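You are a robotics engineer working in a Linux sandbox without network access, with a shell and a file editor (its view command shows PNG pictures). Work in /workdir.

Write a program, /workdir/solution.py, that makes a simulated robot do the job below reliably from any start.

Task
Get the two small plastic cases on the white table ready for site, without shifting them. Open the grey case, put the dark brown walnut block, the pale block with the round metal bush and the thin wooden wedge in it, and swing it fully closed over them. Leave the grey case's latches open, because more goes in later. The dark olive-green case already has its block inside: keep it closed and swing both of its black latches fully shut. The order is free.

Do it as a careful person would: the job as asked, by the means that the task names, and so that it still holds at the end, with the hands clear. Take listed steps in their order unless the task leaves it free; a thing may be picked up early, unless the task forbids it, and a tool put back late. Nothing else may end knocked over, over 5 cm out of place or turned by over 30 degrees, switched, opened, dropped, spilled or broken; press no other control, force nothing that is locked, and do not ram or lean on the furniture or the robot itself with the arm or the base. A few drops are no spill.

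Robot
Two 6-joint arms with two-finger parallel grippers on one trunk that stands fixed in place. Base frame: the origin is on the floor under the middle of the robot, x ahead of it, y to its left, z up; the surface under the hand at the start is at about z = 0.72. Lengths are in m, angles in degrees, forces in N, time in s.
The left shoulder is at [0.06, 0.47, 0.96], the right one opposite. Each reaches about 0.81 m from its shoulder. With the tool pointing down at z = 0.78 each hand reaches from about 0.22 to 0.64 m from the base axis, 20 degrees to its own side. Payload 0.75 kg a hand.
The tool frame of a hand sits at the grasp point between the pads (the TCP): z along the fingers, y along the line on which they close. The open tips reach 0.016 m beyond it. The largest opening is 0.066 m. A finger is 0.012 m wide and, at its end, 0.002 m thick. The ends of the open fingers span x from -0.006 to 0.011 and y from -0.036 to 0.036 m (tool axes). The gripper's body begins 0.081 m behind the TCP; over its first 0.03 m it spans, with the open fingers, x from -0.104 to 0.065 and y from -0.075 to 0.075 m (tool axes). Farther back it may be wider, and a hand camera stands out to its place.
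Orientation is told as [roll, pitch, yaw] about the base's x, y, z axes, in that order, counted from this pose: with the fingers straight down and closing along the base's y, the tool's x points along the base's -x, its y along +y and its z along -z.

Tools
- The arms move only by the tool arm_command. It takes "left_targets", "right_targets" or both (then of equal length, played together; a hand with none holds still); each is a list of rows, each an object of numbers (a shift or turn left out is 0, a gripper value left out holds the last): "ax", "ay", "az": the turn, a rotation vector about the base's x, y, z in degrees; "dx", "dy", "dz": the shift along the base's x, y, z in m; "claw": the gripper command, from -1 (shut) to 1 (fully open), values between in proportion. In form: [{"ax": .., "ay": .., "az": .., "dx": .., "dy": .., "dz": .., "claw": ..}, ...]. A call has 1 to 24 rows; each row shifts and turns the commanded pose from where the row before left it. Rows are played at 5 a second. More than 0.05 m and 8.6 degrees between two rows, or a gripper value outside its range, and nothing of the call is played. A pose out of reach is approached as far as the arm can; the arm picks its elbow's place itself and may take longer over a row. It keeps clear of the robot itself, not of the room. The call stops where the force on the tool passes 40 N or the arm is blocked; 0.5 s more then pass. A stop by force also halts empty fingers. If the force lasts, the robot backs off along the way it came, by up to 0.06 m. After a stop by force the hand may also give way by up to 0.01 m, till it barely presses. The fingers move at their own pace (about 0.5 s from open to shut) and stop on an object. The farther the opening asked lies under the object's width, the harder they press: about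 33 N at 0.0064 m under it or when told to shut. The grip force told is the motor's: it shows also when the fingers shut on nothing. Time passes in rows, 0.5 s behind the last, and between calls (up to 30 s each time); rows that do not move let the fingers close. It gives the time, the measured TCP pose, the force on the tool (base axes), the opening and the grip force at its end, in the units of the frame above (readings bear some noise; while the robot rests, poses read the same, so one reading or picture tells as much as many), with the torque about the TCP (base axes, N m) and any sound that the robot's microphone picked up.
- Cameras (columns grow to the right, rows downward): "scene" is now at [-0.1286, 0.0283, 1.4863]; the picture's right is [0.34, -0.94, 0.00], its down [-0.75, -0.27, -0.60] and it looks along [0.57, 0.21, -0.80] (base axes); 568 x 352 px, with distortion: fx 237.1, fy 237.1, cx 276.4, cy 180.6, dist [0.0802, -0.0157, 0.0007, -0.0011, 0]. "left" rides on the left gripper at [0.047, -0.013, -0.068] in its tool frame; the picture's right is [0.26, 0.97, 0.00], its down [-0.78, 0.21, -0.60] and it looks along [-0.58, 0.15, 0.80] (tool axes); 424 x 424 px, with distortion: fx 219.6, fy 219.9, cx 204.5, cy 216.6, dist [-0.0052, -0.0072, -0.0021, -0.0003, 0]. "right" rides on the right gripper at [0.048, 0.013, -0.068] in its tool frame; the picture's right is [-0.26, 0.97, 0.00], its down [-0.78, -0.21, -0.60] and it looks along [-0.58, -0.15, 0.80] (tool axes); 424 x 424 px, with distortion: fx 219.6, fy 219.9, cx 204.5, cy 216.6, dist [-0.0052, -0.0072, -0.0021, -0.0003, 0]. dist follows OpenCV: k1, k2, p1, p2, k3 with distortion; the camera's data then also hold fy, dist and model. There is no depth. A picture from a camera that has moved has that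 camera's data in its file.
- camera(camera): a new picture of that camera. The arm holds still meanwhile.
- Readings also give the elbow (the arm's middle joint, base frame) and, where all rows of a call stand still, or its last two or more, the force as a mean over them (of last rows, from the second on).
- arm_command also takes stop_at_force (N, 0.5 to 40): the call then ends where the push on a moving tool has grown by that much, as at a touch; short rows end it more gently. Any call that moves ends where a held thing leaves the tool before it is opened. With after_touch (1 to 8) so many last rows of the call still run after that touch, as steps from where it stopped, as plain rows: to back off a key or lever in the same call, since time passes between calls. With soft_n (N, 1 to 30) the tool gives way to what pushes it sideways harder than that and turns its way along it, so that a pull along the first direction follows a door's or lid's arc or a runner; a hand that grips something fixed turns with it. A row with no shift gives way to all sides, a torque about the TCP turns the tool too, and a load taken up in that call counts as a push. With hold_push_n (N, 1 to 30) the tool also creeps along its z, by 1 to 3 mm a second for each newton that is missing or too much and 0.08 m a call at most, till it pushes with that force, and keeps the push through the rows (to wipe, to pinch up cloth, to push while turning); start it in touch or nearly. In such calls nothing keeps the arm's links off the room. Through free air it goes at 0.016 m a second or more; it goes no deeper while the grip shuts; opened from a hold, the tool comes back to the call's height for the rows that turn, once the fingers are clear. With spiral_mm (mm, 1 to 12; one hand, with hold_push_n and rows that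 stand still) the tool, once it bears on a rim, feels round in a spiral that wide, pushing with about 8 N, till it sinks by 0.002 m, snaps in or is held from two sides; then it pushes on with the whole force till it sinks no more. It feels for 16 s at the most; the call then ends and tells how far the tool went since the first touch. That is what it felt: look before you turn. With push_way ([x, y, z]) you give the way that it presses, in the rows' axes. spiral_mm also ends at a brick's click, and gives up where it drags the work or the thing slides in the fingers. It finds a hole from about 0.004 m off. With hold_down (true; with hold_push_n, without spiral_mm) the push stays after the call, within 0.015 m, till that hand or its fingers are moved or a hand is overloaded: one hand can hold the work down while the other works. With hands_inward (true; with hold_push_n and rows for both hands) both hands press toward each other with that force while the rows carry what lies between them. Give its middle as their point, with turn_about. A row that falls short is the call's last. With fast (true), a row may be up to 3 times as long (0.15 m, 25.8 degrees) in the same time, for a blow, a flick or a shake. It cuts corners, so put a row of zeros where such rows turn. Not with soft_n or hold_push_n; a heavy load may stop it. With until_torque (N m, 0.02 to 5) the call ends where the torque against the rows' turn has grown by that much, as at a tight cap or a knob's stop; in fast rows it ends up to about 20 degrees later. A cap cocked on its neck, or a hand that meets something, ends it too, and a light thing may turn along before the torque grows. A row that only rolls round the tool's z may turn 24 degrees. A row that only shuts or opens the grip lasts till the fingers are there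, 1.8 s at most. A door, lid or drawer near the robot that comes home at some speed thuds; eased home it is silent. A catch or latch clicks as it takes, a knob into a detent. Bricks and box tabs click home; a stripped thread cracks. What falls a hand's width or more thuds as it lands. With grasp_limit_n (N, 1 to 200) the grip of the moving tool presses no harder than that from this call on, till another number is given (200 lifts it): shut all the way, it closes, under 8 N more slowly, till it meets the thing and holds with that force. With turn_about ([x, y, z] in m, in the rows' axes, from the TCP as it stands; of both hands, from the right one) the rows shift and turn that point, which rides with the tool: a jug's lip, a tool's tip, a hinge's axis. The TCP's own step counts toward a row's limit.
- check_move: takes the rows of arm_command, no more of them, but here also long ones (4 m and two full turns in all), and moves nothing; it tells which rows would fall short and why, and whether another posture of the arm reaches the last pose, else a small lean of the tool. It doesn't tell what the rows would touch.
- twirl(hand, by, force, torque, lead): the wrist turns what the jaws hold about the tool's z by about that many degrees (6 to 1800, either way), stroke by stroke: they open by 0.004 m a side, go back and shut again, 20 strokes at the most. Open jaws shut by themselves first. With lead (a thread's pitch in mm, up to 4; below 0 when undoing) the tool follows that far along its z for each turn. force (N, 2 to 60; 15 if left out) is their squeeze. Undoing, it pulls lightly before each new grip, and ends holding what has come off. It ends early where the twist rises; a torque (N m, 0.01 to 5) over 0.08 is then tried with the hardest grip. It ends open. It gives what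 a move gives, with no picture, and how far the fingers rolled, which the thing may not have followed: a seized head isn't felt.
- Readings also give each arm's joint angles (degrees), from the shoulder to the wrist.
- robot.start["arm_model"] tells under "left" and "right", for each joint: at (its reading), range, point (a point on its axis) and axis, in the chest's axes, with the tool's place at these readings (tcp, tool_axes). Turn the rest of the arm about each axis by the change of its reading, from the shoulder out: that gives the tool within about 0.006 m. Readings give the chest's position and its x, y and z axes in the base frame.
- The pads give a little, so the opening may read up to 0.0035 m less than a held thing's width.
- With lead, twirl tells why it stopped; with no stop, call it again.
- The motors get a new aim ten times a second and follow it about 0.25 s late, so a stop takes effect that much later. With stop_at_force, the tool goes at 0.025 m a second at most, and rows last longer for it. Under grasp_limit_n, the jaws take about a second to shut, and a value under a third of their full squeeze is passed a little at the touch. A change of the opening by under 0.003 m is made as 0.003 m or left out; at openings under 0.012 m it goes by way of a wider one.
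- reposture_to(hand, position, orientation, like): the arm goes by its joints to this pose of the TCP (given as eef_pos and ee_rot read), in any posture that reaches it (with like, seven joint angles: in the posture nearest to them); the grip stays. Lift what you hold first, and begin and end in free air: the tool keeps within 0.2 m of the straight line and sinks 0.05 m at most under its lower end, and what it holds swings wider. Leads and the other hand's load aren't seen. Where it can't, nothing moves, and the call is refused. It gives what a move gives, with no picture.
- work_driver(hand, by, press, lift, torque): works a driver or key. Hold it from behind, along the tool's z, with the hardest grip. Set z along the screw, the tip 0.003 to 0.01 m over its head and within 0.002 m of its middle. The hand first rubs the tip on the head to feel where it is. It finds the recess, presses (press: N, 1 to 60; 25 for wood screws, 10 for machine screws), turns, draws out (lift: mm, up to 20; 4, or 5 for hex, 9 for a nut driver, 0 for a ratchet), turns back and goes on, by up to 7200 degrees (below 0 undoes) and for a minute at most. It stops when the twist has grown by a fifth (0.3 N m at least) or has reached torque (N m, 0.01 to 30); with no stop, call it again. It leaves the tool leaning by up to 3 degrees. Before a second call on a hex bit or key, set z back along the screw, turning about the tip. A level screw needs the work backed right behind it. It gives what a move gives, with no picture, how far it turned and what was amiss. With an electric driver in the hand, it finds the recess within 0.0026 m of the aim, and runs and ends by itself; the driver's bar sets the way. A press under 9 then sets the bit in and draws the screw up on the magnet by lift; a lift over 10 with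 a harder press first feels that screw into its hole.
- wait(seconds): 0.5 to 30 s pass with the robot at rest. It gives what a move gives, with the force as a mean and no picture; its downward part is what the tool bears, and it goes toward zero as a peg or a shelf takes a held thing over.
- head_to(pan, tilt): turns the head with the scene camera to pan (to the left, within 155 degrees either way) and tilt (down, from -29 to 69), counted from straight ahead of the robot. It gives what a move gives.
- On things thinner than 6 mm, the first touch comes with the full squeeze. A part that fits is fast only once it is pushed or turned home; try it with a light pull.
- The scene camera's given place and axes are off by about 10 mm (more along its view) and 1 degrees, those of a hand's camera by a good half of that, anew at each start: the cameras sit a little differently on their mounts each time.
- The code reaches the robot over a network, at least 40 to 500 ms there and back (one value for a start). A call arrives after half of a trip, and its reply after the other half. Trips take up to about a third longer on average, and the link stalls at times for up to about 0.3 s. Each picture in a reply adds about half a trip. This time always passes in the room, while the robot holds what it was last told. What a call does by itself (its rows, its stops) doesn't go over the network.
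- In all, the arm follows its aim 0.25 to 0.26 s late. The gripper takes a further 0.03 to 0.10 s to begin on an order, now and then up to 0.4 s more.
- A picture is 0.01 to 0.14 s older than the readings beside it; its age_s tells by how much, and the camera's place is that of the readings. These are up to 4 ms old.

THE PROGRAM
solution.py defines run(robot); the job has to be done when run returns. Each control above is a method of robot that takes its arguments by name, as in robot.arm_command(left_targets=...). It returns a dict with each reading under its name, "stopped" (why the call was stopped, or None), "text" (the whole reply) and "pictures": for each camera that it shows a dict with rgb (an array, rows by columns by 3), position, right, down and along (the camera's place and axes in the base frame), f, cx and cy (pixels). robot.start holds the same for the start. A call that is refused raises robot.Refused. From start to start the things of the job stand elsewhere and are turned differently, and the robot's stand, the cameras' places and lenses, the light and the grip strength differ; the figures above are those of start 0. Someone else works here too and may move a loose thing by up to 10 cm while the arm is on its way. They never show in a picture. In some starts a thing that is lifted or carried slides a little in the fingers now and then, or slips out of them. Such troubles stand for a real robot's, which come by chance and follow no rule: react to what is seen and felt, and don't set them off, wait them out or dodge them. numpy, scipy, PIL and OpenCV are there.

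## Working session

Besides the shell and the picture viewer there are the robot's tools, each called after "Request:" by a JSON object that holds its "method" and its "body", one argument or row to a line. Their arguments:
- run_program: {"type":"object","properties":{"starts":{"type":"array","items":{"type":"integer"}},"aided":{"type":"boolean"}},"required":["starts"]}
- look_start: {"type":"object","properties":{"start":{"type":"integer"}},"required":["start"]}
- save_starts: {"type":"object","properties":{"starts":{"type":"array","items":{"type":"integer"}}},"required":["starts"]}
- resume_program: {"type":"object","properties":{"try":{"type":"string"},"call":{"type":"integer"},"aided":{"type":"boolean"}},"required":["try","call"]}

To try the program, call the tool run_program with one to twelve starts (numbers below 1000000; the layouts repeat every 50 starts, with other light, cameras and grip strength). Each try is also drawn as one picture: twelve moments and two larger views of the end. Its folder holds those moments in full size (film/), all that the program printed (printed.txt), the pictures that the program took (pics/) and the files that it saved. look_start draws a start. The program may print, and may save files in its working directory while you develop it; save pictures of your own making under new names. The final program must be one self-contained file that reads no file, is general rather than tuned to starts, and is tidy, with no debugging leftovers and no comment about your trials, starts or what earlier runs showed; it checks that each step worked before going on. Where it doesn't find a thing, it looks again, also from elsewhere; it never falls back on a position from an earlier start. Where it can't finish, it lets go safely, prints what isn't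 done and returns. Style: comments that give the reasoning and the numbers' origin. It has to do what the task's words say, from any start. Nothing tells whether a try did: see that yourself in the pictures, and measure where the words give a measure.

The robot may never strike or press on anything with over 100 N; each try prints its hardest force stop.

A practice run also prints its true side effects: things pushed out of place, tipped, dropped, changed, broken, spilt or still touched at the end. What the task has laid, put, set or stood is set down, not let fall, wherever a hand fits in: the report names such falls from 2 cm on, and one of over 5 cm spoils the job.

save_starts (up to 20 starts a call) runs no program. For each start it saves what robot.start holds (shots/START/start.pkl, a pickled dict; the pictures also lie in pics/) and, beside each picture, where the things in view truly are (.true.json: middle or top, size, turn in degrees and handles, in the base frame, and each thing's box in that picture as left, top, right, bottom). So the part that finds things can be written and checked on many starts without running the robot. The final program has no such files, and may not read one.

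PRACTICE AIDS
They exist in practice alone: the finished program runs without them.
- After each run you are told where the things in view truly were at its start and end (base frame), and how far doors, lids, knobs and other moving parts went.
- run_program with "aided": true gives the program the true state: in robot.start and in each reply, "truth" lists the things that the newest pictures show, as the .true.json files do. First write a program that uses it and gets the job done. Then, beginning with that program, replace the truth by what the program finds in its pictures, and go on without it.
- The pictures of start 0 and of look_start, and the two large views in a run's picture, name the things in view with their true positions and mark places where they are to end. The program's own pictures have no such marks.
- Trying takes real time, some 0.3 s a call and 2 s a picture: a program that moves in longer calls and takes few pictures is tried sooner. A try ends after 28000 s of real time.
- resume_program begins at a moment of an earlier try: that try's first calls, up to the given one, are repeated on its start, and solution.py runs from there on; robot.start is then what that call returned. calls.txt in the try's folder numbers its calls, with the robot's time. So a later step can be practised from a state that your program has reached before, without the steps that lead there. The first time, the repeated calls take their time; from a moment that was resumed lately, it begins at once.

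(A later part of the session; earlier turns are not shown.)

Request:
{"method": "run_program", "body": {
  "starts": [62,63,64,65,66,67],
  "aided": true
}}

```text
start 62: the program ran to its end; ended at 389 s after 207 calls; force stops 0; side effects: none; picture: runs/047_start62/film.png
truly, at the start (base frame, m): rough walnut block middle [0.415, 0.429, 0.74], turned -154.0 degrees; bushed block middle [0.305, 0.3, 0.741], turned 90.0 degrees; left latch middle [0.374, 0.03, 0.804], turned to 70.0 degrees (shut 0.0, open 70.0); right latch middle [0.374, -0.11, 0.804], turned to 70.0 degrees (shut 0.0, open 70.0); oak wedge middle [0.312, 0.093, 0.729], turned 95.0 degrees; hinge jig case lid middle [0.548, -0.04, 0.854], turned to -0.0 degrees (shut 0.0, open 105.0); pull jig case lid middle [0.537, 0.255, 0.815], turned to -0.0 degrees (shut 0.0, open 105.0); hinge jig case middle [0.529, -0.04, 0.776], turned -90.0 degrees; left latch middle [0.363, 0.324, 0.765], turned to 70.0 degrees (shut 0.0, open 70.0); right latch middle [0.364, 0.183, 0.765], turned to 70.0 degrees (shut 0.0, open 70.0); brass bush middle [0.304, 0.3, 0.765], slid to 0.0 (shut 0.0, open 0.016); pull jig case middle [0.519, 0.255, 0.757], turned -90.0 degrees; shop rag middle [0.468, 0.201, 0.721], its own corners [[0.613, 0.09, 0.721], [0.572, 0.345, 0.721], [0.332, 0.31, 0.721], [0.373, 0.055, 0.721]], 100% lying open; nut driver middle [0.335, 0.629, 0.853], turned 90.0 degrees; battery pack middle [0.712, 0.31, 0.758], turned 90.0 degrees
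truly, at the end (base frame, m): left latch middle [0.401, 0.03, 0.825], turned to 0.1 degrees (shut 0.0, open 70.0); right latch middle [0.401, -0.111, 0.824], turned to 0.0 degrees (shut 0.0, open 70.0); left latch middle [0.362, 0.324, 0.765], turned to 70.0 degrees (shut 0.0, open 70.0); nut driver middle [0.335, 0.629, 0.853], turned 90.0 degrees; right latch middle [0.363, 0.183, 0.765], turned to 70.0 degrees (shut 0.0, open 70.0); pull jig case lid middle [0.536, 0.255, 0.815], turned to -0.0 degrees (shut 0.0, open 105.0); pull jig case middle [0.517, 0.255, 0.757], turned -90.0 degrees; shop rag middle [0.468, 0.201, 0.721], its own corners [[0.613, 0.09, 0.721], [0.572, 0.345, 0.721], [0.332, 0.31, 0.721], [0.373, 0.055, 0.721]], 100% lying open; hinge jig case lid middle [0.548, -0.04, 0.854], turned to -0.0 degrees (shut 0.0, open 105.0)
truly, parts that move: left latch turns from 0 (shut) to 70 (open) degrees: 70 at the start, 0.1 to 70 on the way, 0.1 at the end; right latch turns from 0 (shut) to 70 (open) degrees: 70 at the start, 0 to 70 on the way, 0 at the end; hinge jig case lid turns from 0 (shut) to 105 (open) degrees: -0 at the start, -0 to -0 on the way, -0 at the end; pull jig case lid turns from 0 (shut) to 105 (open) degrees: -0 at the start, -0 to 81.7 on the way, -0 at the end; left latch turns from 0 (shut) to 70 (open) degrees: 70 at the start, 69.9 to 70 on the way, 69.9 at the end; right latch turns from 0 (shut) to 70 (open) degrees: 70 at the start, 70 to 70 on the way, 70 at the end; brass bush slides from 0 (shut) to 16 (open) mm: 0 at the start, 0 to 0 on the way, 0 at the end; right latch turns from 0 (shut) to 70 (open) degrees: 15.5 at the start, 0.1 to 15.5 on the way, 0.1 at the end
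Done.
cpu 37

start 63: the program ran to its end; ended at 405 s after 224 calls; force stops 0; side effects: none; picture: runs/047_start63/film.png
truly, at the start (base frame, m): rough walnut block middle [0.417, 0.441, 0.74], turned -94.0 degrees; bushed block middle [0.305, 0.3, 0.741], turned 90.0 degrees; left latch middle [0.374, 0.03, 0.804], turned to 70.0 degrees (shut 0.0, open 70.0); right latch middle [0.374, -0.111, 0.804], turned to 70.0 degrees (shut 0.0, open 70.0); oak wedge middle [0.295, 0.024, 0.729], turned 172.0 degrees; hinge jig case lid middle [0.548, -0.04, 0.854], turned to -0.0 degrees (shut 0.0, open 105.0); pull jig case lid middle [0.537, 0.255, 0.815], turned to -0.0 degrees (shut 0.0, open 105.0); left latch middle [0.364, 0.324, 0.765], turned to 70.0 degrees (shut 0.0, open 70.0); brass bush middle [0.304, 0.3, 0.765], slid to 0.0 (shut 0.0, open 0.016); right latch middle [0.365, 0.183, 0.765], turned to 70.0 degrees (shut 0.0, open 70.0); hinge jig case middle [0.529, -0.04, 0.776], turned -90.0 degrees; pull jig case middle [0.519, 0.255, 0.757], turned -90.0 degrees; shop rag middle [0.468, 0.201, 0.721], its own corners [[0.614, 0.09, 0.721], [0.572, 0.345, 0.721], [0.332, 0.31, 0.721], [0.373, 0.054, 0.721]], 100% lying open; nut driver middle [0.335, 0.629, 0.853], turned 90.0 degrees
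truly, at the end (base frame, m): left latch middle [0.401, 0.03, 0.825], turned to 0.0 degrees (shut 0.0, open 70.0); right latch middle [0.401, -0.111, 0.824], turned to 0.0 degrees (shut 0.0, open 70.0); left latch middle [0.364, 0.324, 0.765], turned to 70.0 degrees (shut 0.0, open 70.0); nut driver middle [0.335, 0.629, 0.853], turned 90.0 degrees; right latch middle [0.364, 0.183, 0.765], turned to 70.0 degrees (shut 0.0, open 70.0); pull jig case lid middle [0.538, 0.253, 0.815], turned to -0.0 degrees (shut 0.0, open 105.0); pull jig case middle [0.519, 0.253, 0.757], turned -90.0 degrees; shop rag middle [0.468, 0.201, 0.721], its own corners [[0.614, 0.09, 0.721], [0.572, 0.345, 0.721], [0.332, 0.31, 0.721], [0.373, 0.054, 0.721]], 100% lying open; hinge jig case lid middle [0.548, -0.041, 0.854], turned to -0.0 degrees (shut 0.0, open 105.0)
truly, parts that move: left latch turns from 0 (shut) to 70 (open) degrees: 70 at the start, -0 to 70 on the way, 0 at the end; right latch turns from 0 (shut) to 70 (open) degrees: 70 at the start, 0 to 70 on the way, 0 at the end; hinge jig case lid turns from 0 (shut) to 105 (open) degrees: -0 at the start, -0 to -0 on the way, -0 at the end; pull jig case lid turns from 0 (shut) to 105 (open) degrees: -0 at the start, -0 to 81.8 on the way, -0 at the end; left latch turns from 0 (shut) to 70 (open) degrees: 70 at the start, 70 to 70 on the way, 70 at the end; brass bush slides from 0 (shut) to 16 (open) mm: 0 at the start, 0 to 0 on the way, 0 at the end; right latch turns from 0 (shut) to 70 (open) degrees: 70 at the start, 70 to 70 on the way, 70 at the end; right latch turns from 0 (shut) to 70 (open) degrees: 57.7 at the start, 57.7 to 57.7 on the way, 57.7 at the end
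Done.
cpu 35

start 64: the program ran to its end; ended at 457 s after 240 calls; force stops 0; side effects: none; picture: runs/047_start64/film.png
truly, at the start (base frame, m): rough walnut block middle [0.344, 0.4, 0.74], turned -179.0 degrees; bushed block middle [0.308, 0.305, 0.74], turned 79.0 degrees; left latch middle [0.374, -0.02, 0.804], turned to 70.0 degrees (shut 0.0, open 70.0); right latch middle [0.374, -0.161, 0.804], turned to 70.0 degrees (shut 0.0, open 70.0); oak wedge middle [0.3, 0.109, 0.729], turned 108.0 degrees; hinge jig case lid middle [0.548, -0.09, 0.854], turned to -0.0 degrees (shut 0.0, open 105.0); pull jig case lid middle [0.537, 0.205, 0.815], turned to -0.0 degrees (shut 0.0, open 105.0); left latch middle [0.363, 0.274, 0.765], turned to 70.0 degrees (shut 0.0, open 70.0); brass bush middle [0.308, 0.305, 0.765], slid to 0.0 (shut 0.0, open 0.016); hinge jig case middle [0.529, -0.09, 0.776], turned -90.0 degrees; right latch middle [0.364, 0.133, 0.765], turned to 70.0 degrees (shut 0.0, open 70.0); pull jig case middle [0.519, 0.205, 0.757], turned -90.0 degrees; nut driver middle [0.335, 0.579, 0.853], turned 90.0 degrees; shop rag middle [0.468, 0.151, 0.721], its own corners [[0.614, 0.04, 0.721], [0.572, 0.295, 0.721], [0.332, 0.26, 0.721], [0.373, 0.004, 0.721]], 100% lying open; battery pack middle [0.712, 0.26, 0.758], turned 90.0 degrees
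truly, at the end (base frame, m): left latch middle [0.401, -0.02, 0.825], turned to 0.1 degrees (shut 0.0, open 70.0); right latch middle [0.401, -0.161, 0.824], turned to 0.0 degrees (shut 0.0, open 70.0); nut driver middle [0.335, 0.579, 0.853], turned 90.0 degrees; left latch middle [0.363, 0.273, 0.765], turned to 70.0 degrees (shut 0.0, open 70.0); right latch middle [0.364, 0.133, 0.765], turned to 70.0 degrees (shut 0.0, open 70.0); pull jig case lid middle [0.537, 0.205, 0.815], turned to -0.0 degrees (shut 0.0, open 105.0); hinge jig case lid middle [0.548, -0.09, 0.854], turned to -0.0 degrees (shut 0.0, open 105.0); pull jig case middle [0.518, 0.205, 0.757], turned -89.0 degrees; shop rag middle [0.468, 0.151, 0.721], its own corners [[0.613, 0.04, 0.721], [0.572, 0.295, 0.721], [0.332, 0.26, 0.721], [0.373, 0.004, 0.721]], 100% lying open; tool tote middle [0.399, 0.711, 0.888], turned 90.0 degrees; hinge jig case middle [0.529, -0.09, 0.776], turned -90.0 degrees; screwdriver middle [0.453, 0.712, 0.74], turned 90.0 degrees
truly, parts that move: left latch turns from 0 (shut) to 70 (open) degrees: 70 at the start, 0.1 to 70 on the way, 0.1 at the end; right latch turns from 0 (shut) to 70 (open) degrees: 70 at the start, 0 to 70 on the way, 0 at the end; hinge jig case lid turns from 0 (shut) to 105 (open) degrees: -0 at the start, -0 to -0 on the way, -0 at the end; pull jig case lid turns from 0 (shut) to 105 (open) degrees: -0 at the start, -0 to 80.6 on the way, -0 at the end; left latch turns from 0 (shut) to 70 (open) degrees: 70 at the start, 70 to 70 on the way, 70 at the end; brass bush slides from 0 (shut) to 16 (open) mm: 0 at the start, 0 to 0 on the way, 0 at the end; right latch turns from 0 (shut) to 70 (open) degrees: 70 at the start, 70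 to 70 on the way, 70 at the end; right latch turns from 0 (shut) to 70 (open) degrees: 70 at the start, 70 to 70 on the way, 70 at the end
A step failed: the left arm was stopped: stopped in row 8 (left hand): the held thing left the tool; the commanded pose is now the measured one.
Done.
cpu 53

start 65: the program ran to its end; ended at 366 s after 222 calls; force stops 0; side effects: none; picture: runs/047_start65/film.png
truly, at the start (base frame, m): rough walnut block middle [0.435, 0.406, 0.74], turned 171.0 degrees; bushed block middle [0.355, 0.269, 0.741], turned 178.0 degrees; left latch middle [0.424, -0.02, 0.804], turned to 70.0 degrees (shut 0.0, open 70.0); right latch middle [0.424, -0.161, 0.804], turned to 70.0 degrees (shut 0.0, open 70.0); oak wedge middle [0.35, 0.09, 0.729], turned 90.0 degrees; hinge jig case lid middle [0.598, -0.09, 0.854], turned to -0.0 degrees (shut 0.0, open 105.0); right latch middle [0.415, 0.133, 0.765], turned to 70.0 degrees (shut 0.0, open 70.0); brass bush middle [0.354, 0.269, 0.765], slid to 0.0 (shut 0.0, open 0.016); hinge jig case middle [0.579, -0.09, 0.776], turned -90.0 degrees; left latch middle [0.414, 0.274, 0.765], turned to 69.8 degrees (shut 0.0, open 70.0); shop rag middle [0.518, 0.151, 0.721], its own corners [[0.663, 0.04, 0.721], [0.622, 0.295, 0.721], [0.382, 0.26, 0.721], [0.423, 0.004, 0.721]], 100% lying open; pull jig case lid middle [0.588, 0.205, 0.815], turned to -0.0 degrees (shut 0.0, open 105.0)
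truly, at the end (base frame, m): left latch middle [0.451, -0.02, 0.825], turned to 0.1 degrees (shut 0.0, open 70.0); right latch middle [0.451, -0.161, 0.824], turned to 0.0 degrees (shut 0.0, open 70.0); nut driver middle [0.385, 0.579, 0.853], turned 90.0 degrees; left latch middle [0.412, 0.273, 0.766], turned to 68.1 degrees (shut 0.0, open 70.0); right latch middle [0.413, 0.133, 0.765], turned to 70.0 degrees (shut 0.0, open 70.0); pull jig case lid middle [0.586, 0.205, 0.815], turned to -0.0 degrees (shut 0.0, open 105.0); hinge jig case lid middle [0.598, -0.09, 0.854], turned to -0.0 degrees (shut 0.0, open 105.0); pull jig case middle [0.567, 0.204, 0.757], turned -89.0 degrees; shop rag middle [0.518, 0.151, 0.721], its own corners [[0.663, 0.04, 0.721], [0.622, 0.295, 0.721], [0.382, 0.26, 0.721], [0.423, 0.004, 0.721]], 100% lying open; tool tote middle [0.449, 0.711, 0.888], turned 90.0 degrees
truly, parts that move: left latch turns from 0 (shut) to 70 (open) degrees: 70 at the start, 0.1 to 70 on the way, 0.1 at the end; right latch turns from 0 (shut) to 70 (open) degrees: 70 at the start, 0 to 70 on the way, 0 at the end; hinge jig case lid turns from 0 (shut) to 105 (open) degrees: -0 at the start, -0 to -0 on the way, -0 at the end; right latch turns from 0 (shut) to 70 (open) degrees: 70 at the start, 70 to 70 on the way, 70 at the end; brass bush slides from 0 (shut) to 16 (open) mm: 0 at the start, 0 to 0 on the way, 0 at the end; left latch turns from 0 (shut) to 70 (open) degrees: 69.8 at the start, 67.8 to 69.8 on the way, 67.8 at the end; pull jig case lid turns from 0 (shut) to 105 (open) degrees: -0 at the start, -0 to 81.9 on the way, -0 at the end; right latch turns from 0 (shut) to 70 (open) degrees: 70 at the start, 70 to 70 on the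 way, 70 at the end
Done.
cpu 44

start 66: the program ran to its end; ended at 347 s after 209 calls; force stops 0; side effects: none; picture: runs/047_start66/film.png
truly, at the start (base frame, m): rough walnut block middle [0.365, 0.447, 0.74], turned 145.0 degrees; bushed block middle [0.308, 0.267, 0.741], turned 74.0 degrees; left latch middle [0.374, 0.03, 0.804], turned to 70.0 degrees (shut 0.0, open 70.0); right latch middle [0.374, -0.111, 0.804], turned to 70.0 degrees (shut 0.0, open 70.0); oak wedge middle [0.291, 0.017, 0.729], turned -157.0 degrees; hinge jig case lid middle [0.548, -0.04, 0.854], turned to -0.0 degrees (shut 0.0, open 105.0); right latch middle [0.364, 0.183, 0.765], turned to 70.0 degrees (shut 0.0, open 70.0); brass bush middle [0.307, 0.267, 0.765], slid to 0.0 (shut 0.0, open 0.016); hinge jig case middle [0.529, -0.04, 0.776], turned -90.0 degrees; left latch middle [0.363, 0.324, 0.765], turned to 70.0 degrees (shut 0.0, open 70.0); pull jig case lid middle [0.537, 0.255, 0.815], turned to -0.0 degrees (shut 0.0, open 105.0); shop rag middle [0.468, 0.201, 0.721], its own corners [[0.614, 0.09, 0.721], [0.572, 0.345, 0.721], [0.332, 0.31, 0.721], [0.373, 0.054, 0.721]], 100% lying open; pull jig case middle [0.519, 0.255, 0.757], turned -90.0 degrees
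truly, at the end (base frame, m): left latch middle [0.401, 0.03, 0.825], turned to 0.0 degrees (shut 0.0, open 70.0); right latch middle [0.401, -0.111, 0.824], turned to 0.0 degrees (shut 0.0, open 70.0); left latch middle [0.359, 0.325, 0.765], turned to 70.0 degrees (shut 0.0, open 70.0); nut driver middle [0.335, 0.629, 0.853], turned 90.0 degrees; right latch middle [0.361, 0.184, 0.765], turned to 70.0 degrees (shut 0.0, open 70.0); pull jig case lid middle [0.533, 0.256, 0.815], turned to -0.0 degrees (shut 0.0, open 105.0); pull jig case middle [0.515, 0.256, 0.757], turned -89.0 degrees; shop rag middle [0.468, 0.201, 0.721], its own corners [[0.614, 0.09, 0.721], [0.572, 0.345, 0.721], [0.332, 0.31, 0.721], [0.373, 0.054, 0.721]], 100% lying open; hinge jig case lid middle [0.548, -0.04, 0.854], turned to -0.0 degrees (shut 0.0, open 105.0)
truly, parts that move: left latch turns from 0 (shut) to 70 (open) degrees: 70 at the start, -0 to 70 on the way, 0 at the end; right latch turns from 0 (shut) to 70 (open) degrees: 70 at the start, 0 to 70 on the way, 0 at the end; hinge jig case lid turns from 0 (shut) to 105 (open) degrees: -0 at the start, -0 to -0 on the way, -0 at the end; right latch turns from 0 (shut) to 70 (open) degrees: 70 at the start, 70 to 70 on the way, 70 at the end; brass bush slides from 0 (shut) to 16 (open) mm: 0 at the start, 0 to 0 on the way, 0 at the end; left latch turns from 0 (shut) to 70 (open) degrees: 70 at the start, 70 to 70 on the way, 70 at the end; pull jig case lid turns from 0 (shut) to 105 (open) degrees: -0 at the start, -0 to 81.5 on the way, -0 at the end; right latch turns from 0 (shut) to 70 (open) degrees: 70 at the start, 70 to 70 on the way, 70 at the end
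Done.
cpu 42

start 67: the program ran to its end; ended at 383 s after 218 calls; force stops 0; side effects: none; picture: runs/047_start67/film.png
truly, at the start (base frame, m): rough walnut block middle [0.454, 0.409, 0.74], turned 95.0 degrees; bushed block middle [0.313, 0.37, 0.74], turned -71.0 degrees; left latch middle [0.374, -0.02, 0.804], turned to 70.0 degrees (shut 0.0, open 70.0); right latch middle [0.374, -0.16, 0.804], turned to 70.0 degrees (shut 0.0, open 70.0); oak wedge middle [0.3, 0.09, 0.729], turned 90.0 degrees; hinge jig case lid middle [0.548, -0.09, 0.854], turned to -0.0 degrees (shut 0.0, open 105.0); hinge jig case middle [0.529, -0.09, 0.776], turned -90.0 degrees; right latch middle [0.364, 0.133, 0.765], turned to 70.0 degrees (shut 0.0, open 70.0); left latch middle [0.363, 0.274, 0.765], turned to 70.0 degrees (shut 0.0, open 70.0); pull jig case lid middle [0.537, 0.205, 0.815], turned to -0.0 degrees (shut 0.0, open 105.0); brass bush middle [0.313, 0.37, 0.765], slid to 0.0 (shut 0.0, open 0.016); shop rag middle [0.468, 0.151, 0.721], its own corners [[0.613, 0.04, 0.721], [0.572, 0.295, 0.721], [0.332, 0.26, 0.721], [0.373, 0.005, 0.721]], 100% lying open; pull jig case middle [0.519, 0.205, 0.757], turned -90.0 degrees; nut driver middle [0.335, 0.579, 0.853], turned 90.0 degrees
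truly, at the end (base frame, m): left latch middle [0.401, -0.02, 0.825], turned to 0.1 degrees (shut 0.0, open 70.0); right latch middle [0.401, -0.161, 0.824], turned to 0.0 degrees (shut 0.0, open 70.0); nut driver middle [0.335, 0.579, 0.853], turned 90.0 degrees; left latch middle [0.361, 0.275, 0.765], turned to 70.0 degrees (shut 0.0, open 70.0); pull jig case lid middle [0.535, 0.205, 0.815], turned to -0.0 degrees (shut 0.0, open 105.0); right latch middle [0.362, 0.134, 0.765], turned to 70.0 degrees (shut 0.0, open 70.0); pull jig case middle [0.517, 0.205, 0.757], turned -90.0 degrees; hinge jig case lid middle [0.548, -0.09, 0.854], turned to -0.0 degrees (shut 0.0, open 105.0); shop rag middle [0.468, 0.151, 0.721], its own corners [[0.613, 0.04, 0.721], [0.572, 0.295, 0.721], [0.332, 0.26, 0.721], [0.373, 0.005, 0.721]], 100% lying open; tool tote middle [0.398, 0.712, 0.888], turned 90.0 degrees; hinge jig case middle [0.53, -0.09, 0.776], turned -90.0 degrees; screwdriver middle [0.42, 0.713, 0.74], turned 90.0 degrees; plywood strip middle [0.583, 0.594, 0.765], turned 95.0 degrees
truly, parts that move: left latch turns from 0 (shut) to 70 (open) degrees: 70 at the start, 0.1 to 70 on the way, 0.1 at the end; right latch turns from 0 (shut) to 70 (open) degrees: 70 at the start, 0 to 70 on the way, 0 at the end; hinge jig case lid turns from 0 (shut) to 105 (open) degrees: -0 at the start, -0 to -0 on the way, -0 at the end; right latch turns from 0 (shut) to 70 (open) degrees: 70 at the start, 70 to 70 on the way, 70 at the end; left latch turns from 0 (shut) to 70 (open) degrees: 70 at the start, 70 to 70 on the way, 70 at the end; pull jig case lid turns from 0 (shut) to 105 (open) degrees: -0 at the start, -0 to 81.5 on the way, -0 at the end; brass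 bush slides from 0 (shut) to 16 (open) mm: 0 at the start, 0 to 0 on the way, 0 at the end; right latch turns from 0 (shut) to 70 (open) degrees: 15.9 at the start, 0.1 to 15.9 on the way, 0.1 at the end
Done.
cpu 43
```

```bash
cd /workdir && python3 dev/digest.py 047 | cut -c1-220
```

```text
== 047_start62
   cal 0.96 0.67 0.65 w0.71 e5 b0.43 e5 w0.52 e5 rf 4/0.54 L14 rf 2/0.54 L14 rf 3/0.56 lid 82.0/0.50 
   c92 wedge c0 r8 s0 n0.43 e5 n0.41 e5 h0.60 e6 h0.57 e4 h0.49 e6 s0.61 e7 
   c119 bushed c4 r9 s8 n0.42 e6 n0.38 e5 h0.44 e6 h0.45 e4 h0.39 e6 s0.50 e6 
   c148 walnut c1 r11 s0 n0.69 e5 n0.71 e5 h0.63 e5 h0.60 e7 h0.54 e8 s0.61 e7 lid 81.7/0.54 pinch 0.0168 18:2 18:3 18:3 19:3 lid 0.1/0.56
== 047_start63
   cal 0.95 0.69 0.62 w0.70 e3 b0.44 e1 w0.58 e2 rf 2/0.51 L14 rf 1/0.55 L7 rf 2/0.52 lid 81.5/0.53 
   c99 wedge c1 r8 s0 n0.50 e1 n0.49 e1 h0.56 e2 h0.61 e2 h0.47 e3 s0.59 e3 
   c131 bushed c4 r23 s8 n0.37 e2 n0.39 e2 h0.36 e2 h0.37 e2 h0.35 e3 s0.51 e2 
   c163 walnut c1 r28 s0 n0.67 e3 n0.66 e3 h0.53 e4 h0.62 e3 h0.58 e3 s0.60 e3 lid 82.3/0.50 pinch 0.0176 18:4 18:4 18:4 18:5 
   !! c218 HEARD thud lid 0.2/0.48
== 047_start64
   cal 0.90 0.61 0.60 w0.70 e5 b0.46 e5 w0.56 e3 rf 3/0.53 L10 rf 2/0.52 L10 rf 3/0.55 lid 81.9/0.54 
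   c90 wedge c1 r7 s0 n0.50 e3 n0.49 e2 h0.43 e3 h0.61 e4 h0.58 e6 s0.57 e7 
   c118 bushed c2 r9 s8 n0.40 e5 n0.38 e5 h0.35 e5 h0.36 e6 h0.40 e6 s0.57 e5 
   c144 walnut c0 r28 s0 n0.65 e6 n0.65 e7 
   !! c154 STOPPED stopped in row 8 (left hand): the held thing left the tool; the commanded pose is now the measured one 
   !! c154 EXTRA {'stopped in row 8 (left hand)': 'the held thing left the tool; the commanded pose is now the measured one'} [] 
   !! c154 TROUBLE the left arm was stopped: stopped in row 8 (left hand): the held thing left the tool; the commanded pose is now the measured one lid 82.2/0.76 0.52 w0.72 e5 
   c180 walnut c1 r26 s0 n0.66 e6 n0.65 e5 h0.69 e7 SLID[-2.4, 0.0, 5.1, 2.0] h0.69 e5 h0.49 e6 s0.57 e5 lid 81.7/0.54 pinch 0.0161 17:2 17:2 18:2 19:3 lid 0.2/0.49
== 047_start65
   cal 0.94 0.63 0.64 w0.75 e2 b0.45 e2 w0.56 e1 rf 4/0.55 L14 rf 1/0.56 L14 rf 2/0.56 lid 81.7/0.55 
   c102 wedge c0 r18 s0 n0.49 e4 n0.52 e4 h0.54 e4 h0.50 e4 h0.59 e4 s0.65 e4 
   c128 bushed c0 r9 s16 n0.38 e2 n0.39 e2 h0.37 e2 h0.35 e4 feel[-5.3, -2.0, -2.1] h0.33 e4 s0.51 e4 
   c164 walnut c0 r17 s0 n0.69 e1 n0.61 e2 h0.65 e2 h0.58 e4 h0.56 e4 s0.57 e4 lid 81.7/0.55 pinch 0.018 18:5 18:6 18:6 18:8 lid 0.0/0.59
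== 047_start66
   cal 0.94 0.61 0.64 w0.73 e4 b0.44 e2 w0.50 e1 rf 2/0.54 L10 rf 3/0.54 L10 rf 1/0.54 lid 81.6/0.50 
   c91 wedge c1 r9 s0 n0.45 e2 n0.46 e2 h0.49 e3 h0.55 e2 h0.45 e4 s0.61 e6 
   c119 bushed c1 r8 s8 n0.44 e2 n0.36 e2 h0.38 e2 h0.38 e2 h0.42 e3 s0.57 e4 
   c148 walnut c1 r24 s0 n0.51 e3 
   c153 walnut c1 r20 s0 n0.62 e4 n0.62 e4 h0.57 e3 h0.55 e5 s0.57 e6 lid 82.7/0.49 pinch 0.0164 17:2 17:2 18:2 19:4 lid 0.1/0.51
== 047_start67
   cal 0.94 0.63 0.62 w0.66 e10 b0.40 e9 w0.50 e7 rf 4/0.50 L14 rf 2/0.50 L10 rf 2/0.55 lid 81.8/0.49 
   c94 wedge c0 r18 s0 n0.49 e8 
   c99 wedge c0 r10 s0 n0.43 e9 n0.46 e9 h0.44 e8 h0.63 e7 h0.47 e9 s0.57 e10 
   c127 bushed c0 r28 s0 n0.37 e10 n0.36 e10 h0.27 e9 h0.30 e9 h0.31 e8 s0.47 e8 
   c158 walnut c1 r28 s0 n0.70 e9 n0.69 e9 h0.49 e8 h0.61 e11 h0.57 e10 s0.58 e9 lid 81.7/0.53 pinch 0.0176 18:3 18:2 18:2 18:4 lid 0.1/0.52
```

Request:
{"method": "run_program", "body": {
  "starts": [40,41,44,101,109],
  "aided": true
}}

```text
start 40: the program ran to its end; ended at 403 s after 230 calls; force stops 0; side effects: none; picture: runs/048_start40/film.png
truly, at the start (base frame, m): rough walnut block middle [0.437, 0.359, 0.74], turned 177.0 degrees; bushed block middle [0.359, 0.246, 0.741], turned 93.0 degrees; left latch middle [0.424, -0.07, 0.804], turned to 70.0 degrees (shut 0.0, open 70.0); right latch middle [0.424, -0.211, 0.804], turned to 70.0 degrees (shut 0.0, open 70.0); oak wedge middle [0.35, 0.04, 0.729], turned 90.0 degrees; left latch middle [0.413, 0.224, 0.765], turned to 70.0 degrees (shut 0.0, open 70.0); brass bush middle [0.359, 0.246, 0.765], slid to 0.0 (shut 0.0, open 0.016); right latch middle [0.415, 0.083, 0.765], turned to 70.0 degrees (shut 0.0, open 70.0); pull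 jig case lid middle [0.587, 0.155, 0.815], turned to -0.0 degrees (shut 0.0, open 105.0); shop rag middle [0.518, 0.101, 0.721], its own corners [[0.664, -0.01, 0.721], [0.622, 0.244, 0.721], [0.382, 0.21, 0.721], [0.423, -0.046, 0.721]], 100% lying open; pull jig case middle [0.569, 0.155, 0.757], turned -90.0 degrees; nut driver middle [0.385, 0.529, 0.853], turned 90.0 degrees; hinge jig case lid middle [0.598, -0.14, 0.854], turned to -0.0 degrees (shut 0.0, open 105.0)
truly, at the end (base frame, m): left latch middle [0.451, -0.07, 0.825], turned to 0.1 degrees (shut 0.0, open 70.0); right latch middle [0.451, -0.211, 0.824], turned to 0.0 degrees (shut 0.0, open 70.0); nut driver middle [0.385, 0.529, 0.853], turned 90.0 degrees; left latch middle [0.412, 0.223, 0.766], turned to 67.8 degrees (shut 0.0, open 70.0); right latch middle [0.413, 0.083, 0.765], turned to 70.0 degrees (shut 0.0, open 70.0); hinge jig case lid middle [0.598, -0.14, 0.854], turned to -0.0 degrees (shut 0.0, open 105.0); tool tote middle [0.449, 0.661, 0.888], turned 90.0 degrees; pull jig case lid middle [0.586, 0.155, 0.815], turned to -0.0 degrees (shut 0.0, open 105.0); screwdriver middle [0.503, 0.662, 0.74], turned 90.0 degrees; hinge jig case middle [0.579, -0.14, 0.776], turned -90.0 degrees; pull jig case middle [0.567, 0.155, 0.757], turned -89.0 degrees
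truly, parts that move: left latch turns from 0 (shut) to 70 (open) degrees: 70 at the start, 0.1 to 70 on the way, 0.1 at the end; right latch turns from 0 (shut) to 70 (open) degrees: 70 at the start, 0 to 70 on the way, 0 at the end; left latch turns from 0 (shut) to 70 (open) degrees: 70 at the start, 67.5 to 70 on the way, 67.5 at the end; brass bush slides from 0 (shut) to 16 (open) mm: 0 at the start, 0 to 0 on the way, 0 at the end; right latch turns from 0 (shut) to 70 (open) degrees: 70 at the start, 70 to 70 on the way, 70 at the end; pull jig case lid turns from 0 (shut) to 105 (open) degrees: -0 at the start, -0 to 82.3 on the way, -0 at the end; hinge jig case lid turns from 0 (shut) to 105 (open) degrees: -0 at the start, -0 to -0 on the way, -0 at the end; right latch turns from 0 (shut) to 70 (open) degrees: 70 at the start, 70 to 70 on the way, 70 at the end
Done.
cpu 49

start 41: the program ran to its end; ended at 404 s after 225 calls; force stops 0; side effects: none; picture: runs/048_start41/film.png
truly, at the start (base frame, m): rough walnut block middle [0.339, 0.457, 0.74], turned 170.0 degrees; bushed block middle [0.306, 0.292, 0.741], turned 104.0 degrees; left latch middle [0.374, 0.03, 0.804], turned to 70.0 degrees (shut 0.0, open 70.0); right latch middle [0.374, -0.11, 0.804], turned to 70.0 degrees (shut 0.0, open 70.0); oak wedge middle [0.299, 0.176, 0.729], turned -102.0 degrees; hinge jig case lid middle [0.548, -0.04, 0.854], turned to -0.0 degrees (shut 0.0, open 105.0); left latch middle [0.363, 0.324, 0.765], turned to 70.0 degrees (shut 0.0, open 70.0); pull jig case lid middle [0.537, 0.255, 0.815], turned to -0.0 degrees (shut 0.0, open 105.0); brass bush middle [0.305, 0.292, 0.765], slid to 0.0 (shut 0.0, open 0.016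); hinge jig case middle [0.529, -0.04, 0.776], turned -90.0 degrees; right latch middle [0.364, 0.183, 0.765], turned to 70.0 degrees (shut 0.0, open 70.0); pull jig case middle [0.519, 0.255, 0.757], turned -90.0 degrees; nut driver middle [0.335, 0.629, 0.853], turned 90.0 degrees; shop rag middle [0.468, 0.201, 0.721], its own corners [[0.613, 0.09, 0.721], [0.572, 0.345, 0.721], [0.332, 0.31, 0.721], [0.373, 0.055, 0.721]], 100% lying open; battery pack middle [0.712, 0.31, 0.758], turned 90.0 degrees; plywood strip middle [0.583, 0.644, 0.765], turned 95.0 degrees
truly, at the end (base frame, m): left latch middle [0.401, 0.03, 0.825], turned to 0.1 degrees (shut 0.0, open 70.0); right latch middle [0.401, -0.111, 0.824], turned to 0.0 degrees (shut 0.0, open 70.0); left latch middle [0.363, 0.323, 0.765], turned to 70.0 degrees (shut 0.0, open 70.0); nut driver middle [0.335, 0.629, 0.853], turned 90.0 degrees; right latch middle [0.364, 0.182, 0.765], turned to 70.0 degrees (shut 0.0, open 70.0); pull jig case lid middle [0.537, 0.254, 0.815], turned to -0.0 degrees (shut 0.0, open 105.0); pull jig case middle [0.519, 0.254, 0.757], turned -90.0 degrees; shop rag middle [0.468, 0.201, 0.721], its own corners [[0.613, 0.09, 0.721], [0.572, 0.345, 0.721], [0.332, 0.31, 0.721], [0.373, 0.054, 0.721]], 100% lying open; hinge jig case lid middle [0.548, -0.04, 0.854], turned to -0.0 degrees (shut 0.0, open 105.0)
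truly, parts that move: left latch turns from 0 (shut) to 70 (open) degrees: 70 at the start, 0.1 to 70 on the way, 0.1 at the end; right latch turns from 0 (shut) to 70 (open) degrees: 70 at the start, 0 to 70 on the way, 0 at the end; hinge jig case lid turns from 0 (shut) to 105 (open) degrees: -0 at the start, -0 to -0 on the way, -0 at the end; left latch turns from 0 (shut) to 70 (open) degrees: 70 at the start, 70 to 70 on the way, 70 at the end; pull jig case lid turns from 0 (shut) to 105 (open) degrees: -0 at the start, -0 to 81.8 on the way, -0 at the end; brass bush slides from 0 (shut) to 16 (open) mm: 0 at the start, 0 to 0 on the way, 0 at the end; right latch turns from 0 (shut) to 70 (open) degrees: 70 at the start, 70 to 70 on the way, 70 at the end; right latch turns from 0 (shut) to 70 (open) degrees: 0.1 at the start, 0.1 to 0.1 on the way, 0.1 at the end
Done.
cpu 39

start 44: the program ran to its end; ended at 498 s after 253 calls; force stops 0; side effects: none; picture: runs/048_start44/film.png
truly, at the start (base frame, m): rough walnut block middle [0.39, 0.405, 0.74], turned 151.0 degrees; bushed block middle [0.355, 0.25, 0.741], turned 90.0 degrees; left latch middle [0.424, -0.02, 0.804], turned to 70.0 degrees (shut 0.0, open 70.0); right latch middle [0.424, -0.161, 0.804], turned to 70.0 degrees (shut 0.0, open 70.0); oak wedge middle [0.362, 0.119, 0.729], turned -92.0 degrees; brass bush middle [0.354, 0.25, 0.765], slid to 0.0 (shut 0.0, open 0.016); right latch middle [0.415, 0.133, 0.765], turned to 70.0 degrees (shut 0.0, open 70.0); left latch middle [0.414, 0.274, 0.765], turned to 70.0 degrees (shut 0.0, open 70.0); hinge jig case lid middle [0.598, -0.09, 0.854], turned to -0.0 degrees (shut 0.0, open 105.0); pull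 jig case lid middle [0.587, 0.205, 0.815], turned to -0.0 degrees (shut 0.0, open 105.0); shop rag middle [0.518, 0.151, 0.721], its own corners [[0.664, 0.04, 0.721], [0.622, 0.295, 0.721], [0.382, 0.26, 0.721], [0.423, 0.004, 0.721]], 100% lying open; nut driver middle [0.385, 0.579, 0.853], turned 90.0 degrees
truly, at the end (base frame, m): left latch middle [0.451, -0.02, 0.825], turned to 0.1 degrees (shut 0.0, open 70.0); right latch middle [0.451, -0.161, 0.824], turned to 0.0 degrees (shut 0.0, open 70.0); nut driver middle [0.385, 0.579, 0.853], turned 90.0 degrees; left latch middle [0.413, 0.272, 0.765], turned to 70.0 degrees (shut 0.0, open 70.0); right latch middle [0.415, 0.131, 0.765], turned to 70.0 degrees (shut 0.0, open 70.0); pull jig case lid middle [0.588, 0.204, 0.815], turned to -0.0 degrees (shut 0.0, open 105.0); hinge jig case lid middle [0.598, -0.09, 0.854], turned to -0.0 degrees (shut 0.0, open 105.0); pull jig case middle [0.569, 0.203, 0.757], turned -89.0 degrees; shop rag middle [0.518, 0.151, 0.721], its own corners [[0.664, 0.04, 0.721], [0.622, 0.295, 0.721], [0.382, 0.26, 0.721], [0.423, 0.004, 0.721]], 100% lying open; tool tote middle [0.449, 0.711, 0.888], turned 90.0 degrees
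truly, parts that move: left latch turns from 0 (shut) to 70 (open) degrees: 70 at the start, 0.1 to 70 on the way, 0.1 at the end; right latch turns from 0 (shut) to 70 (open) degrees: 70 at the start, 0 to 70 on the way, 0 at the end; brass bush slides from 0 (shut) to 16 (open) mm: 0 at the start, 0 to 0 on the way, 0 at the end; right latch turns from 0 (shut) to 70 (open) degrees: 70 at the start, 70 to 70 on the way, 70 at the end; left latch turns from 0 (shut) to 70 (open) degrees: 70 at the start, 70 to 70 on the way, 70 at the end; hinge jig case lid turns from 0 (shut) to 105 (open) degrees: -0 at the start, -0 to -0 on the way, -0 at the end; pull jig case lid turns from 0 (shut) to 105 (open) degrees: -0 at the start, -0 to 81.4 on the way, -0 at the end; right latch turns from 0 (shut) to 70 (open) degrees: 70 at the start, 70 to 70 on the way, 70 at the end
Done.
cpu 44

start 101: the program ran to its end; ended at 367 s after 215 calls; force stops 0; side effects: none; picture: runs/048_start101/film.png
truly, at the start (base frame, m): rough walnut block middle [0.327, 0.39, 0.74], turned 96.0 degrees; bushed block middle [0.3, 0.198, 0.741], turned 4.0 degrees; left latch middle [0.374, -0.02, 0.804], turned to 70.0 degrees (shut 0.0, open 70.0); right latch middle [0.374, -0.16, 0.804], turned to 70.0 degrees (shut 0.0, open 70.0); oak wedge middle [0.3, 0.09, 0.729], turned 90.0 degrees; hinge jig case lid middle [0.548, -0.09, 0.854], turned to -0.0 degrees (shut 0.0, open 105.0); brass bush middle [0.3, 0.198, 0.765], slid to 0.0 (shut 0.0, open 0.016); right latch middle [0.364, 0.133, 0.765], turned to 70.0 degrees (shut 0.0, open 70.0); hinge jig case middle [0.529, -0.09, 0.776], turned -90.0 degrees; left latch middle [0.363, 0.274, 0.765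], turned to 70.0 degrees (shut 0.0, open 70.0); pull jig case lid middle [0.537, 0.205, 0.815], turned to -0.0 degrees (shut 0.0, open 105.0); shop rag middle [0.468, 0.151, 0.721], its own corners [[0.613, 0.04, 0.721], [0.572, 0.295, 0.721], [0.332, 0.26, 0.721], [0.373, 0.005, 0.721]], 100% lying open; pull jig case middle [0.519, 0.205, 0.757], turned -90.0 degrees; nut driver middle [0.335, 0.579, 0.853], turned 90.0 degrees
truly, at the end (base frame, m): left latch middle [0.401, -0.02, 0.825], turned to 0.1 degrees (shut 0.0, open 70.0); right latch middle [0.401, -0.161, 0.824], turned to 0.0 degrees (shut 0.0, open 70.0); nut driver middle [0.335, 0.579, 0.853], turned 90.0 degrees; left latch middle [0.363, 0.273, 0.765], turned to 70.0 degrees (shut 0.0, open 70.0); right latch middle [0.364, 0.132, 0.765], turned to 70.0 degrees (shut 0.0, open 70.0); pull jig case lid middle [0.537, 0.204, 0.815], turned to -0.0 degrees (shut 0.0, open 105.0); hinge jig case lid middle [0.548, -0.09, 0.854], turned to -0.0 degrees (shut 0.0, open 105.0); pull jig case middle [0.519, 0.204, 0.757], turned -89.0 degrees; shop rag middle [0.468, 0.151, 0.721], its own corners [[0.613, 0.04, 0.721], [0.572, 0.295, 0.721], [0.332, 0.26, 0.721], [0.373, 0.005, 0.721]], 100% lying open; tool tote middle [0.398, 0.712, 0.888], turned 90.0 degrees; hinge jig case middle [0.53, -0.09, 0.776], turned -90.0 degrees; plywood strip middle [0.583, 0.594, 0.765], turned 95.0 degrees
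truly, parts that move: left latch turns from 0 (shut) to 70 (open) degrees: 70 at the start, 0.1 to 70 on the way, 0.1 at the end; right latch turns from 0 (shut) to 70 (open) degrees: 70 at the start, 0 to 70 on the way, 0 at the end; hinge jig case lid turns from 0 (shut) to 105 (open) degrees: -0 at the start, -0 to -0 on the way, -0 at the end; brass bush slides from 0 (shut) to 16 (open) mm: 0 at the start, 0 to 0 on the way, 0 at the end; right latch turns from 0 (shut) to 70 (open) degrees: 70 at the start, 70 to 70 on the way, 70 at the end; left latch turns from 0 (shut) to 70 (open) degrees: 70 at the start, 70 to 70 on the way, 70 at the end; pull jig case lid turns from 0 (shut) to 105 (open) degrees: -0 at the start, -0 to 82.4 on the way, -0 at the end; right latch turns from 0 (shut) to 70 (open) degrees: 17.6 at the start, 0.1 to 17.6 on the way, 0.1 at the end
Done.
cpu 35

start 109: the program ran to its end; ended at 338 s after 209 calls; force stops 0; side effects: none; picture: runs/048_start109/film.png
truly, at the start (base frame, m): rough walnut block middle [0.421, 0.381, 0.74], turned -167.0 degrees; bushed block middle [0.301, 0.272, 0.74], turned -86.0 degrees; left latch middle [0.374, -0.02, 0.804], turned to 70.0 degrees (shut 0.0, open 70.0); right latch middle [0.374, -0.161, 0.804], turned to 70.0 degrees (shut 0.0, open 70.0); oak wedge middle [0.308, 0.123, 0.729], turned 100.0 degrees; right latch middle [0.364, 0.133, 0.765], turned to 70.0 degrees (shut 0.0, open 70.0); brass bush middle [0.301, 0.272, 0.765], slid to 0.0 (shut 0.0, open 0.016); left latch middle [0.363, 0.274, 0.765], turned to 70.0 degrees (shut 0.0, open 70.0); hinge jig case lid middle [0.548, -0.09, 0.854], turned to -0.0 degrees (shut 0.0, open 105.0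); pull jig case lid middle [0.537, 0.205, 0.815], turned to -0.0 degrees (shut 0.0, open 105.0); shop rag middle [0.468, 0.151, 0.721], its own corners [[0.614, 0.04, 0.721], [0.572, 0.295, 0.721], [0.333, 0.26, 0.721], [0.373, 0.004, 0.721]], 100% lying open; pull jig case middle [0.519, 0.205, 0.757], turned -90.0 degrees; hinge jig case middle [0.529, -0.09, 0.776], turned -90.0 degrees; nut driver middle [0.335, 0.579, 0.853], turned 90.0 degrees
truly, at the end (base frame, m): left latch middle [0.401, -0.02, 0.825], turned to 0.1 degrees (shut 0.0, open 70.0); right latch middle [0.401, -0.161, 0.824], turned to 0.0 degrees (shut 0.0, open 70.0); nut driver middle [0.335, 0.579, 0.853], turned 90.0 degrees; left latch middle [0.362, 0.273, 0.765], turned to 70.0 degrees (shut 0.0, open 70.0); right latch middle [0.363, 0.132, 0.765], turned to 70.0 degrees (shut 0.0, open 70.0); pull jig case lid middle [0.536, 0.204, 0.815], turned to -0.0 degrees (shut 0.0, open 105.0); hinge jig case lid middle [0.548, -0.09, 0.854], turned to -0.0 degrees (shut 0.0, open 105.0); pull jig case middle [0.518, 0.204, 0.757], turned -89.0 degrees; shop rag middle [0.468, 0.151, 0.721], its own corners [[0.614, 0.04, 0.721], [0.572, 0.295, 0.721], [0.332, 0.26, 0.721], [0.373, 0.004, 0.721]], 100% lying open; tool tote middle [0.399, 0.711, 0.888], turned 90.0 degrees; hinge jig case middle [0.529, -0.09, 0.776], turned -90.0 degrees; screwdriver middle [0.421, 0.712, 0.74], turned 90.0 degrees; screwdriver middle [0.453, 0.712, 0.74], turned 90.0 degrees; plywood strip middle [0.583, 0.593, 0.765], turned 95.0 degrees
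truly, parts that move: left latch turns from 0 (shut) to 70 (open) degrees: 70 at the start, 0.1 to 70 on the way, 0.1 at the end; right latch turns from 0 (shut) to 70 (open) degrees: 70 at the start, 0 to 70 on the way, 0 at the end; right latch turns from 0 (shut) to 70 (open) degrees: 70 at the start, 70 to 70 on the way, 70 at the end; brass bush slides from 0 (shut) to 16 (open) mm: 0 at the start, 0 to 0 on the way, 0 at the end; left latch turns from 0 (shut) to 70 (open) degrees: 70 at the start, 70 to 70 on the way, 70 at the end; hinge jig case lid turns from 0 (shut) to 105 (open) degrees: -0 at the start, -0 to -0 on the way, -0 at the end; pull jig case lid turns from 0 (shut) to 105 (open) degrees: -0 at the start, -0 to 81.8 on the way, -0 at the end; right latch turns from 0 (shut) to 70 (open) degrees: 70 at the start, 70 to 70 on the way, 70 at the end
Done.
cpu 34
```

```bash
cd /workdir && python3 dev/digest.py 048 | grep -v "EXTRA\|STOPPED" | sed 's/the left arm was stopped: //; s/; the commanded pose is now the measured one//' | cut -c1-220
```

```text
== 048_start40
   cal 0.92 0.64 0.68 w0.73 e5 b0.45 e4 w0.55 e4 rf 3/0.54 L14 rf 1/0.56 L14 rf 1/0.56 lid 82.4/0.54 
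   c94 wedge c0 r20 s0 n0.50 e5 n0.54 e5 h0.57 e5 h0.49 e3 h0.61 e4 s0.66 e4 
   c118 bushed c2 r6 s16 n0.40 e4 n0.41 e3 h0.41 e3 h0.39 e4 h0.39 e5 s0.48 e4 
   c147 walnut c1 r17 s0 n0.66 e4 n0.71 e5 
   c153 walnut c2 r7 s45 n0.59 e5 
   !! c172 push [536.9 330.4 741.4] yaw 0.4 tilt 0.0 0.67 wanted [537. 335. 741.] TRUE roughlock [535 326 740] -180.0 0 
   c172 walnut c1 r6 s0 n0.72 e3 n0.74 e3 h0.58 e3 h0.56 e5 s0.56 e5 lid 82.7/0.50 pinch 0.0168 17:2 17:1 18:2 19:2 lid -0.1/0.56
== 048_start41
   cal 0.92 0.64 0.61 w0.73 e1 b0.44 e1 w0.55 e1 rf 3/0.52 L10 rf 2/0.52 L10 rf 1/0.56 lid 82.0/0.49 
   c94 wedge c2 r4 s45 n0.45 e3 
   !! c113 push [299.5 132.6 729.8] yaw -102.6 tilt 0.0 0.48 wanted [299. 129. 731.] TRUE oak wedge [299 135 729] -103.0 0 
   c113 wedge c1 r9 s0 n0.48 e2 n0.47 e2 h0.50 e3 h0.58 e2 h0.59 e3 s0.65 e2 
   c141 bushed c4 r14 s8 n0.35 e2 n0.38 e2 h0.43 e2 h0.39 e2 h0.43 e1 s0.48 e0 
   c170 walnut c0 r26 s0 n0.69 e1 n0.70 e1 h0.63 e3 h0.58 e2 s0.60 e2 lid 82.0/0.55 pinch 0.0177 18:2 18:2 18:1 19:2 lid 0.0/0.55
== 048_start44
   cal 0.91 0.60 0.59 w0.77 e3 b0.44 e3 w0.56 e3 rf 3/0.54 L10 rf 2/0.55 L7 rf 3/0.57 lid 82.2/0.51 
   c97 wedge c2 r7 s45 n0.56 e3 
   !! c117 push [365.4  80.6 726.9] yaw -84.4 tilt 0.0 0.54 wanted [357.  76. 727.] TRUE oak wedge [367  78 729] -84.0 0 
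   c117 wedge c0 r15 s0 n0.51 e4 n0.53 e5 h0.53 e3 h0.58 e5 h0.61 e5 s0.67 e4 
   c147 bushed c4 r24 s8 n0.39 e5 n0.34 e5 h0.39 e4 h0.39 e4 h0.44 e5 s0.56 e4 
   c175 walnut c2 r8 s0 n0.71 e3 n0.47 e4 
   c184 walnut c2 r9 s0 n0.70 e6 n0.70 e6 h0.65 e5 SLID[4.1, 0.8, 0.6, 0.5] h0.65 e5 h0.54 e6 SLID[-3.2, 0.1, 7.0, 4.4] s0.54 e5 lid 82.0/0.59 pinch 0.0163 17:2 18:2 18:2 19:2 lid 0.1/0.54
== 048_start101
   cal 0.92 0.62 0.63 w0.70 e6 b0.45 e5 w0.51 e6 rf 4/0.54 L10 rf 1/0.56 L10 rf 3/0.53 lid 82.9/0.51 
   c97 wedge c0 r20 s0 n0.43 e5 
   c101 wedge c0 r14 s0 n0.47 e5 n0.51 e5 h0.50 e5 h0.51 e6 h0.59 e6 s0.61 e6 
   c126 bushed c0 r15 s0 n0.37 e6 n0.37 e6 h0.38 e7 h0.33 e6 s0.52 e6 
   c153 walnut c0 r23 s0 n0.73 e6 n0.73 e7 h0.64 e7 h0.63 e7 h0.53 e6 s0.57 e6 lid 82.3/0.51 pinch 0.0162 17:2 17:3 18:3 19:4 lid -0.0/0.57
== 048_start109
   cal 0.93 0.63 0.62 w0.70 e3 b0.44 e3 w0.54 e3 rf 4/0.52 L14 rf 1/0.55 L14 rf 3/0.57 lid 82.2/0.54 
   c97 wedge c1 r7 s0 n0.49 e4 n0.50 e4 h0.39 e5 h0.61 e4 h0.56 e4 s0.62 e4 
   c127 bushed c4 r9 s8 n0.39 e5 n0.35 e4 h0.38 e4 h0.44 e4 h0.39 e4 s0.51 e4 
   c153 walnut c2 r12 s0 n0.69 e5 n0.70 e5 h0.73 e4 h0.67 e4 h0.58 e4 s0.60 e4 lid 81.9/0.56 pinch 0.0168 17:1 18:3 18:1 18:4 
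   !! c204 HEARD thud lid -0.0/0.56
```

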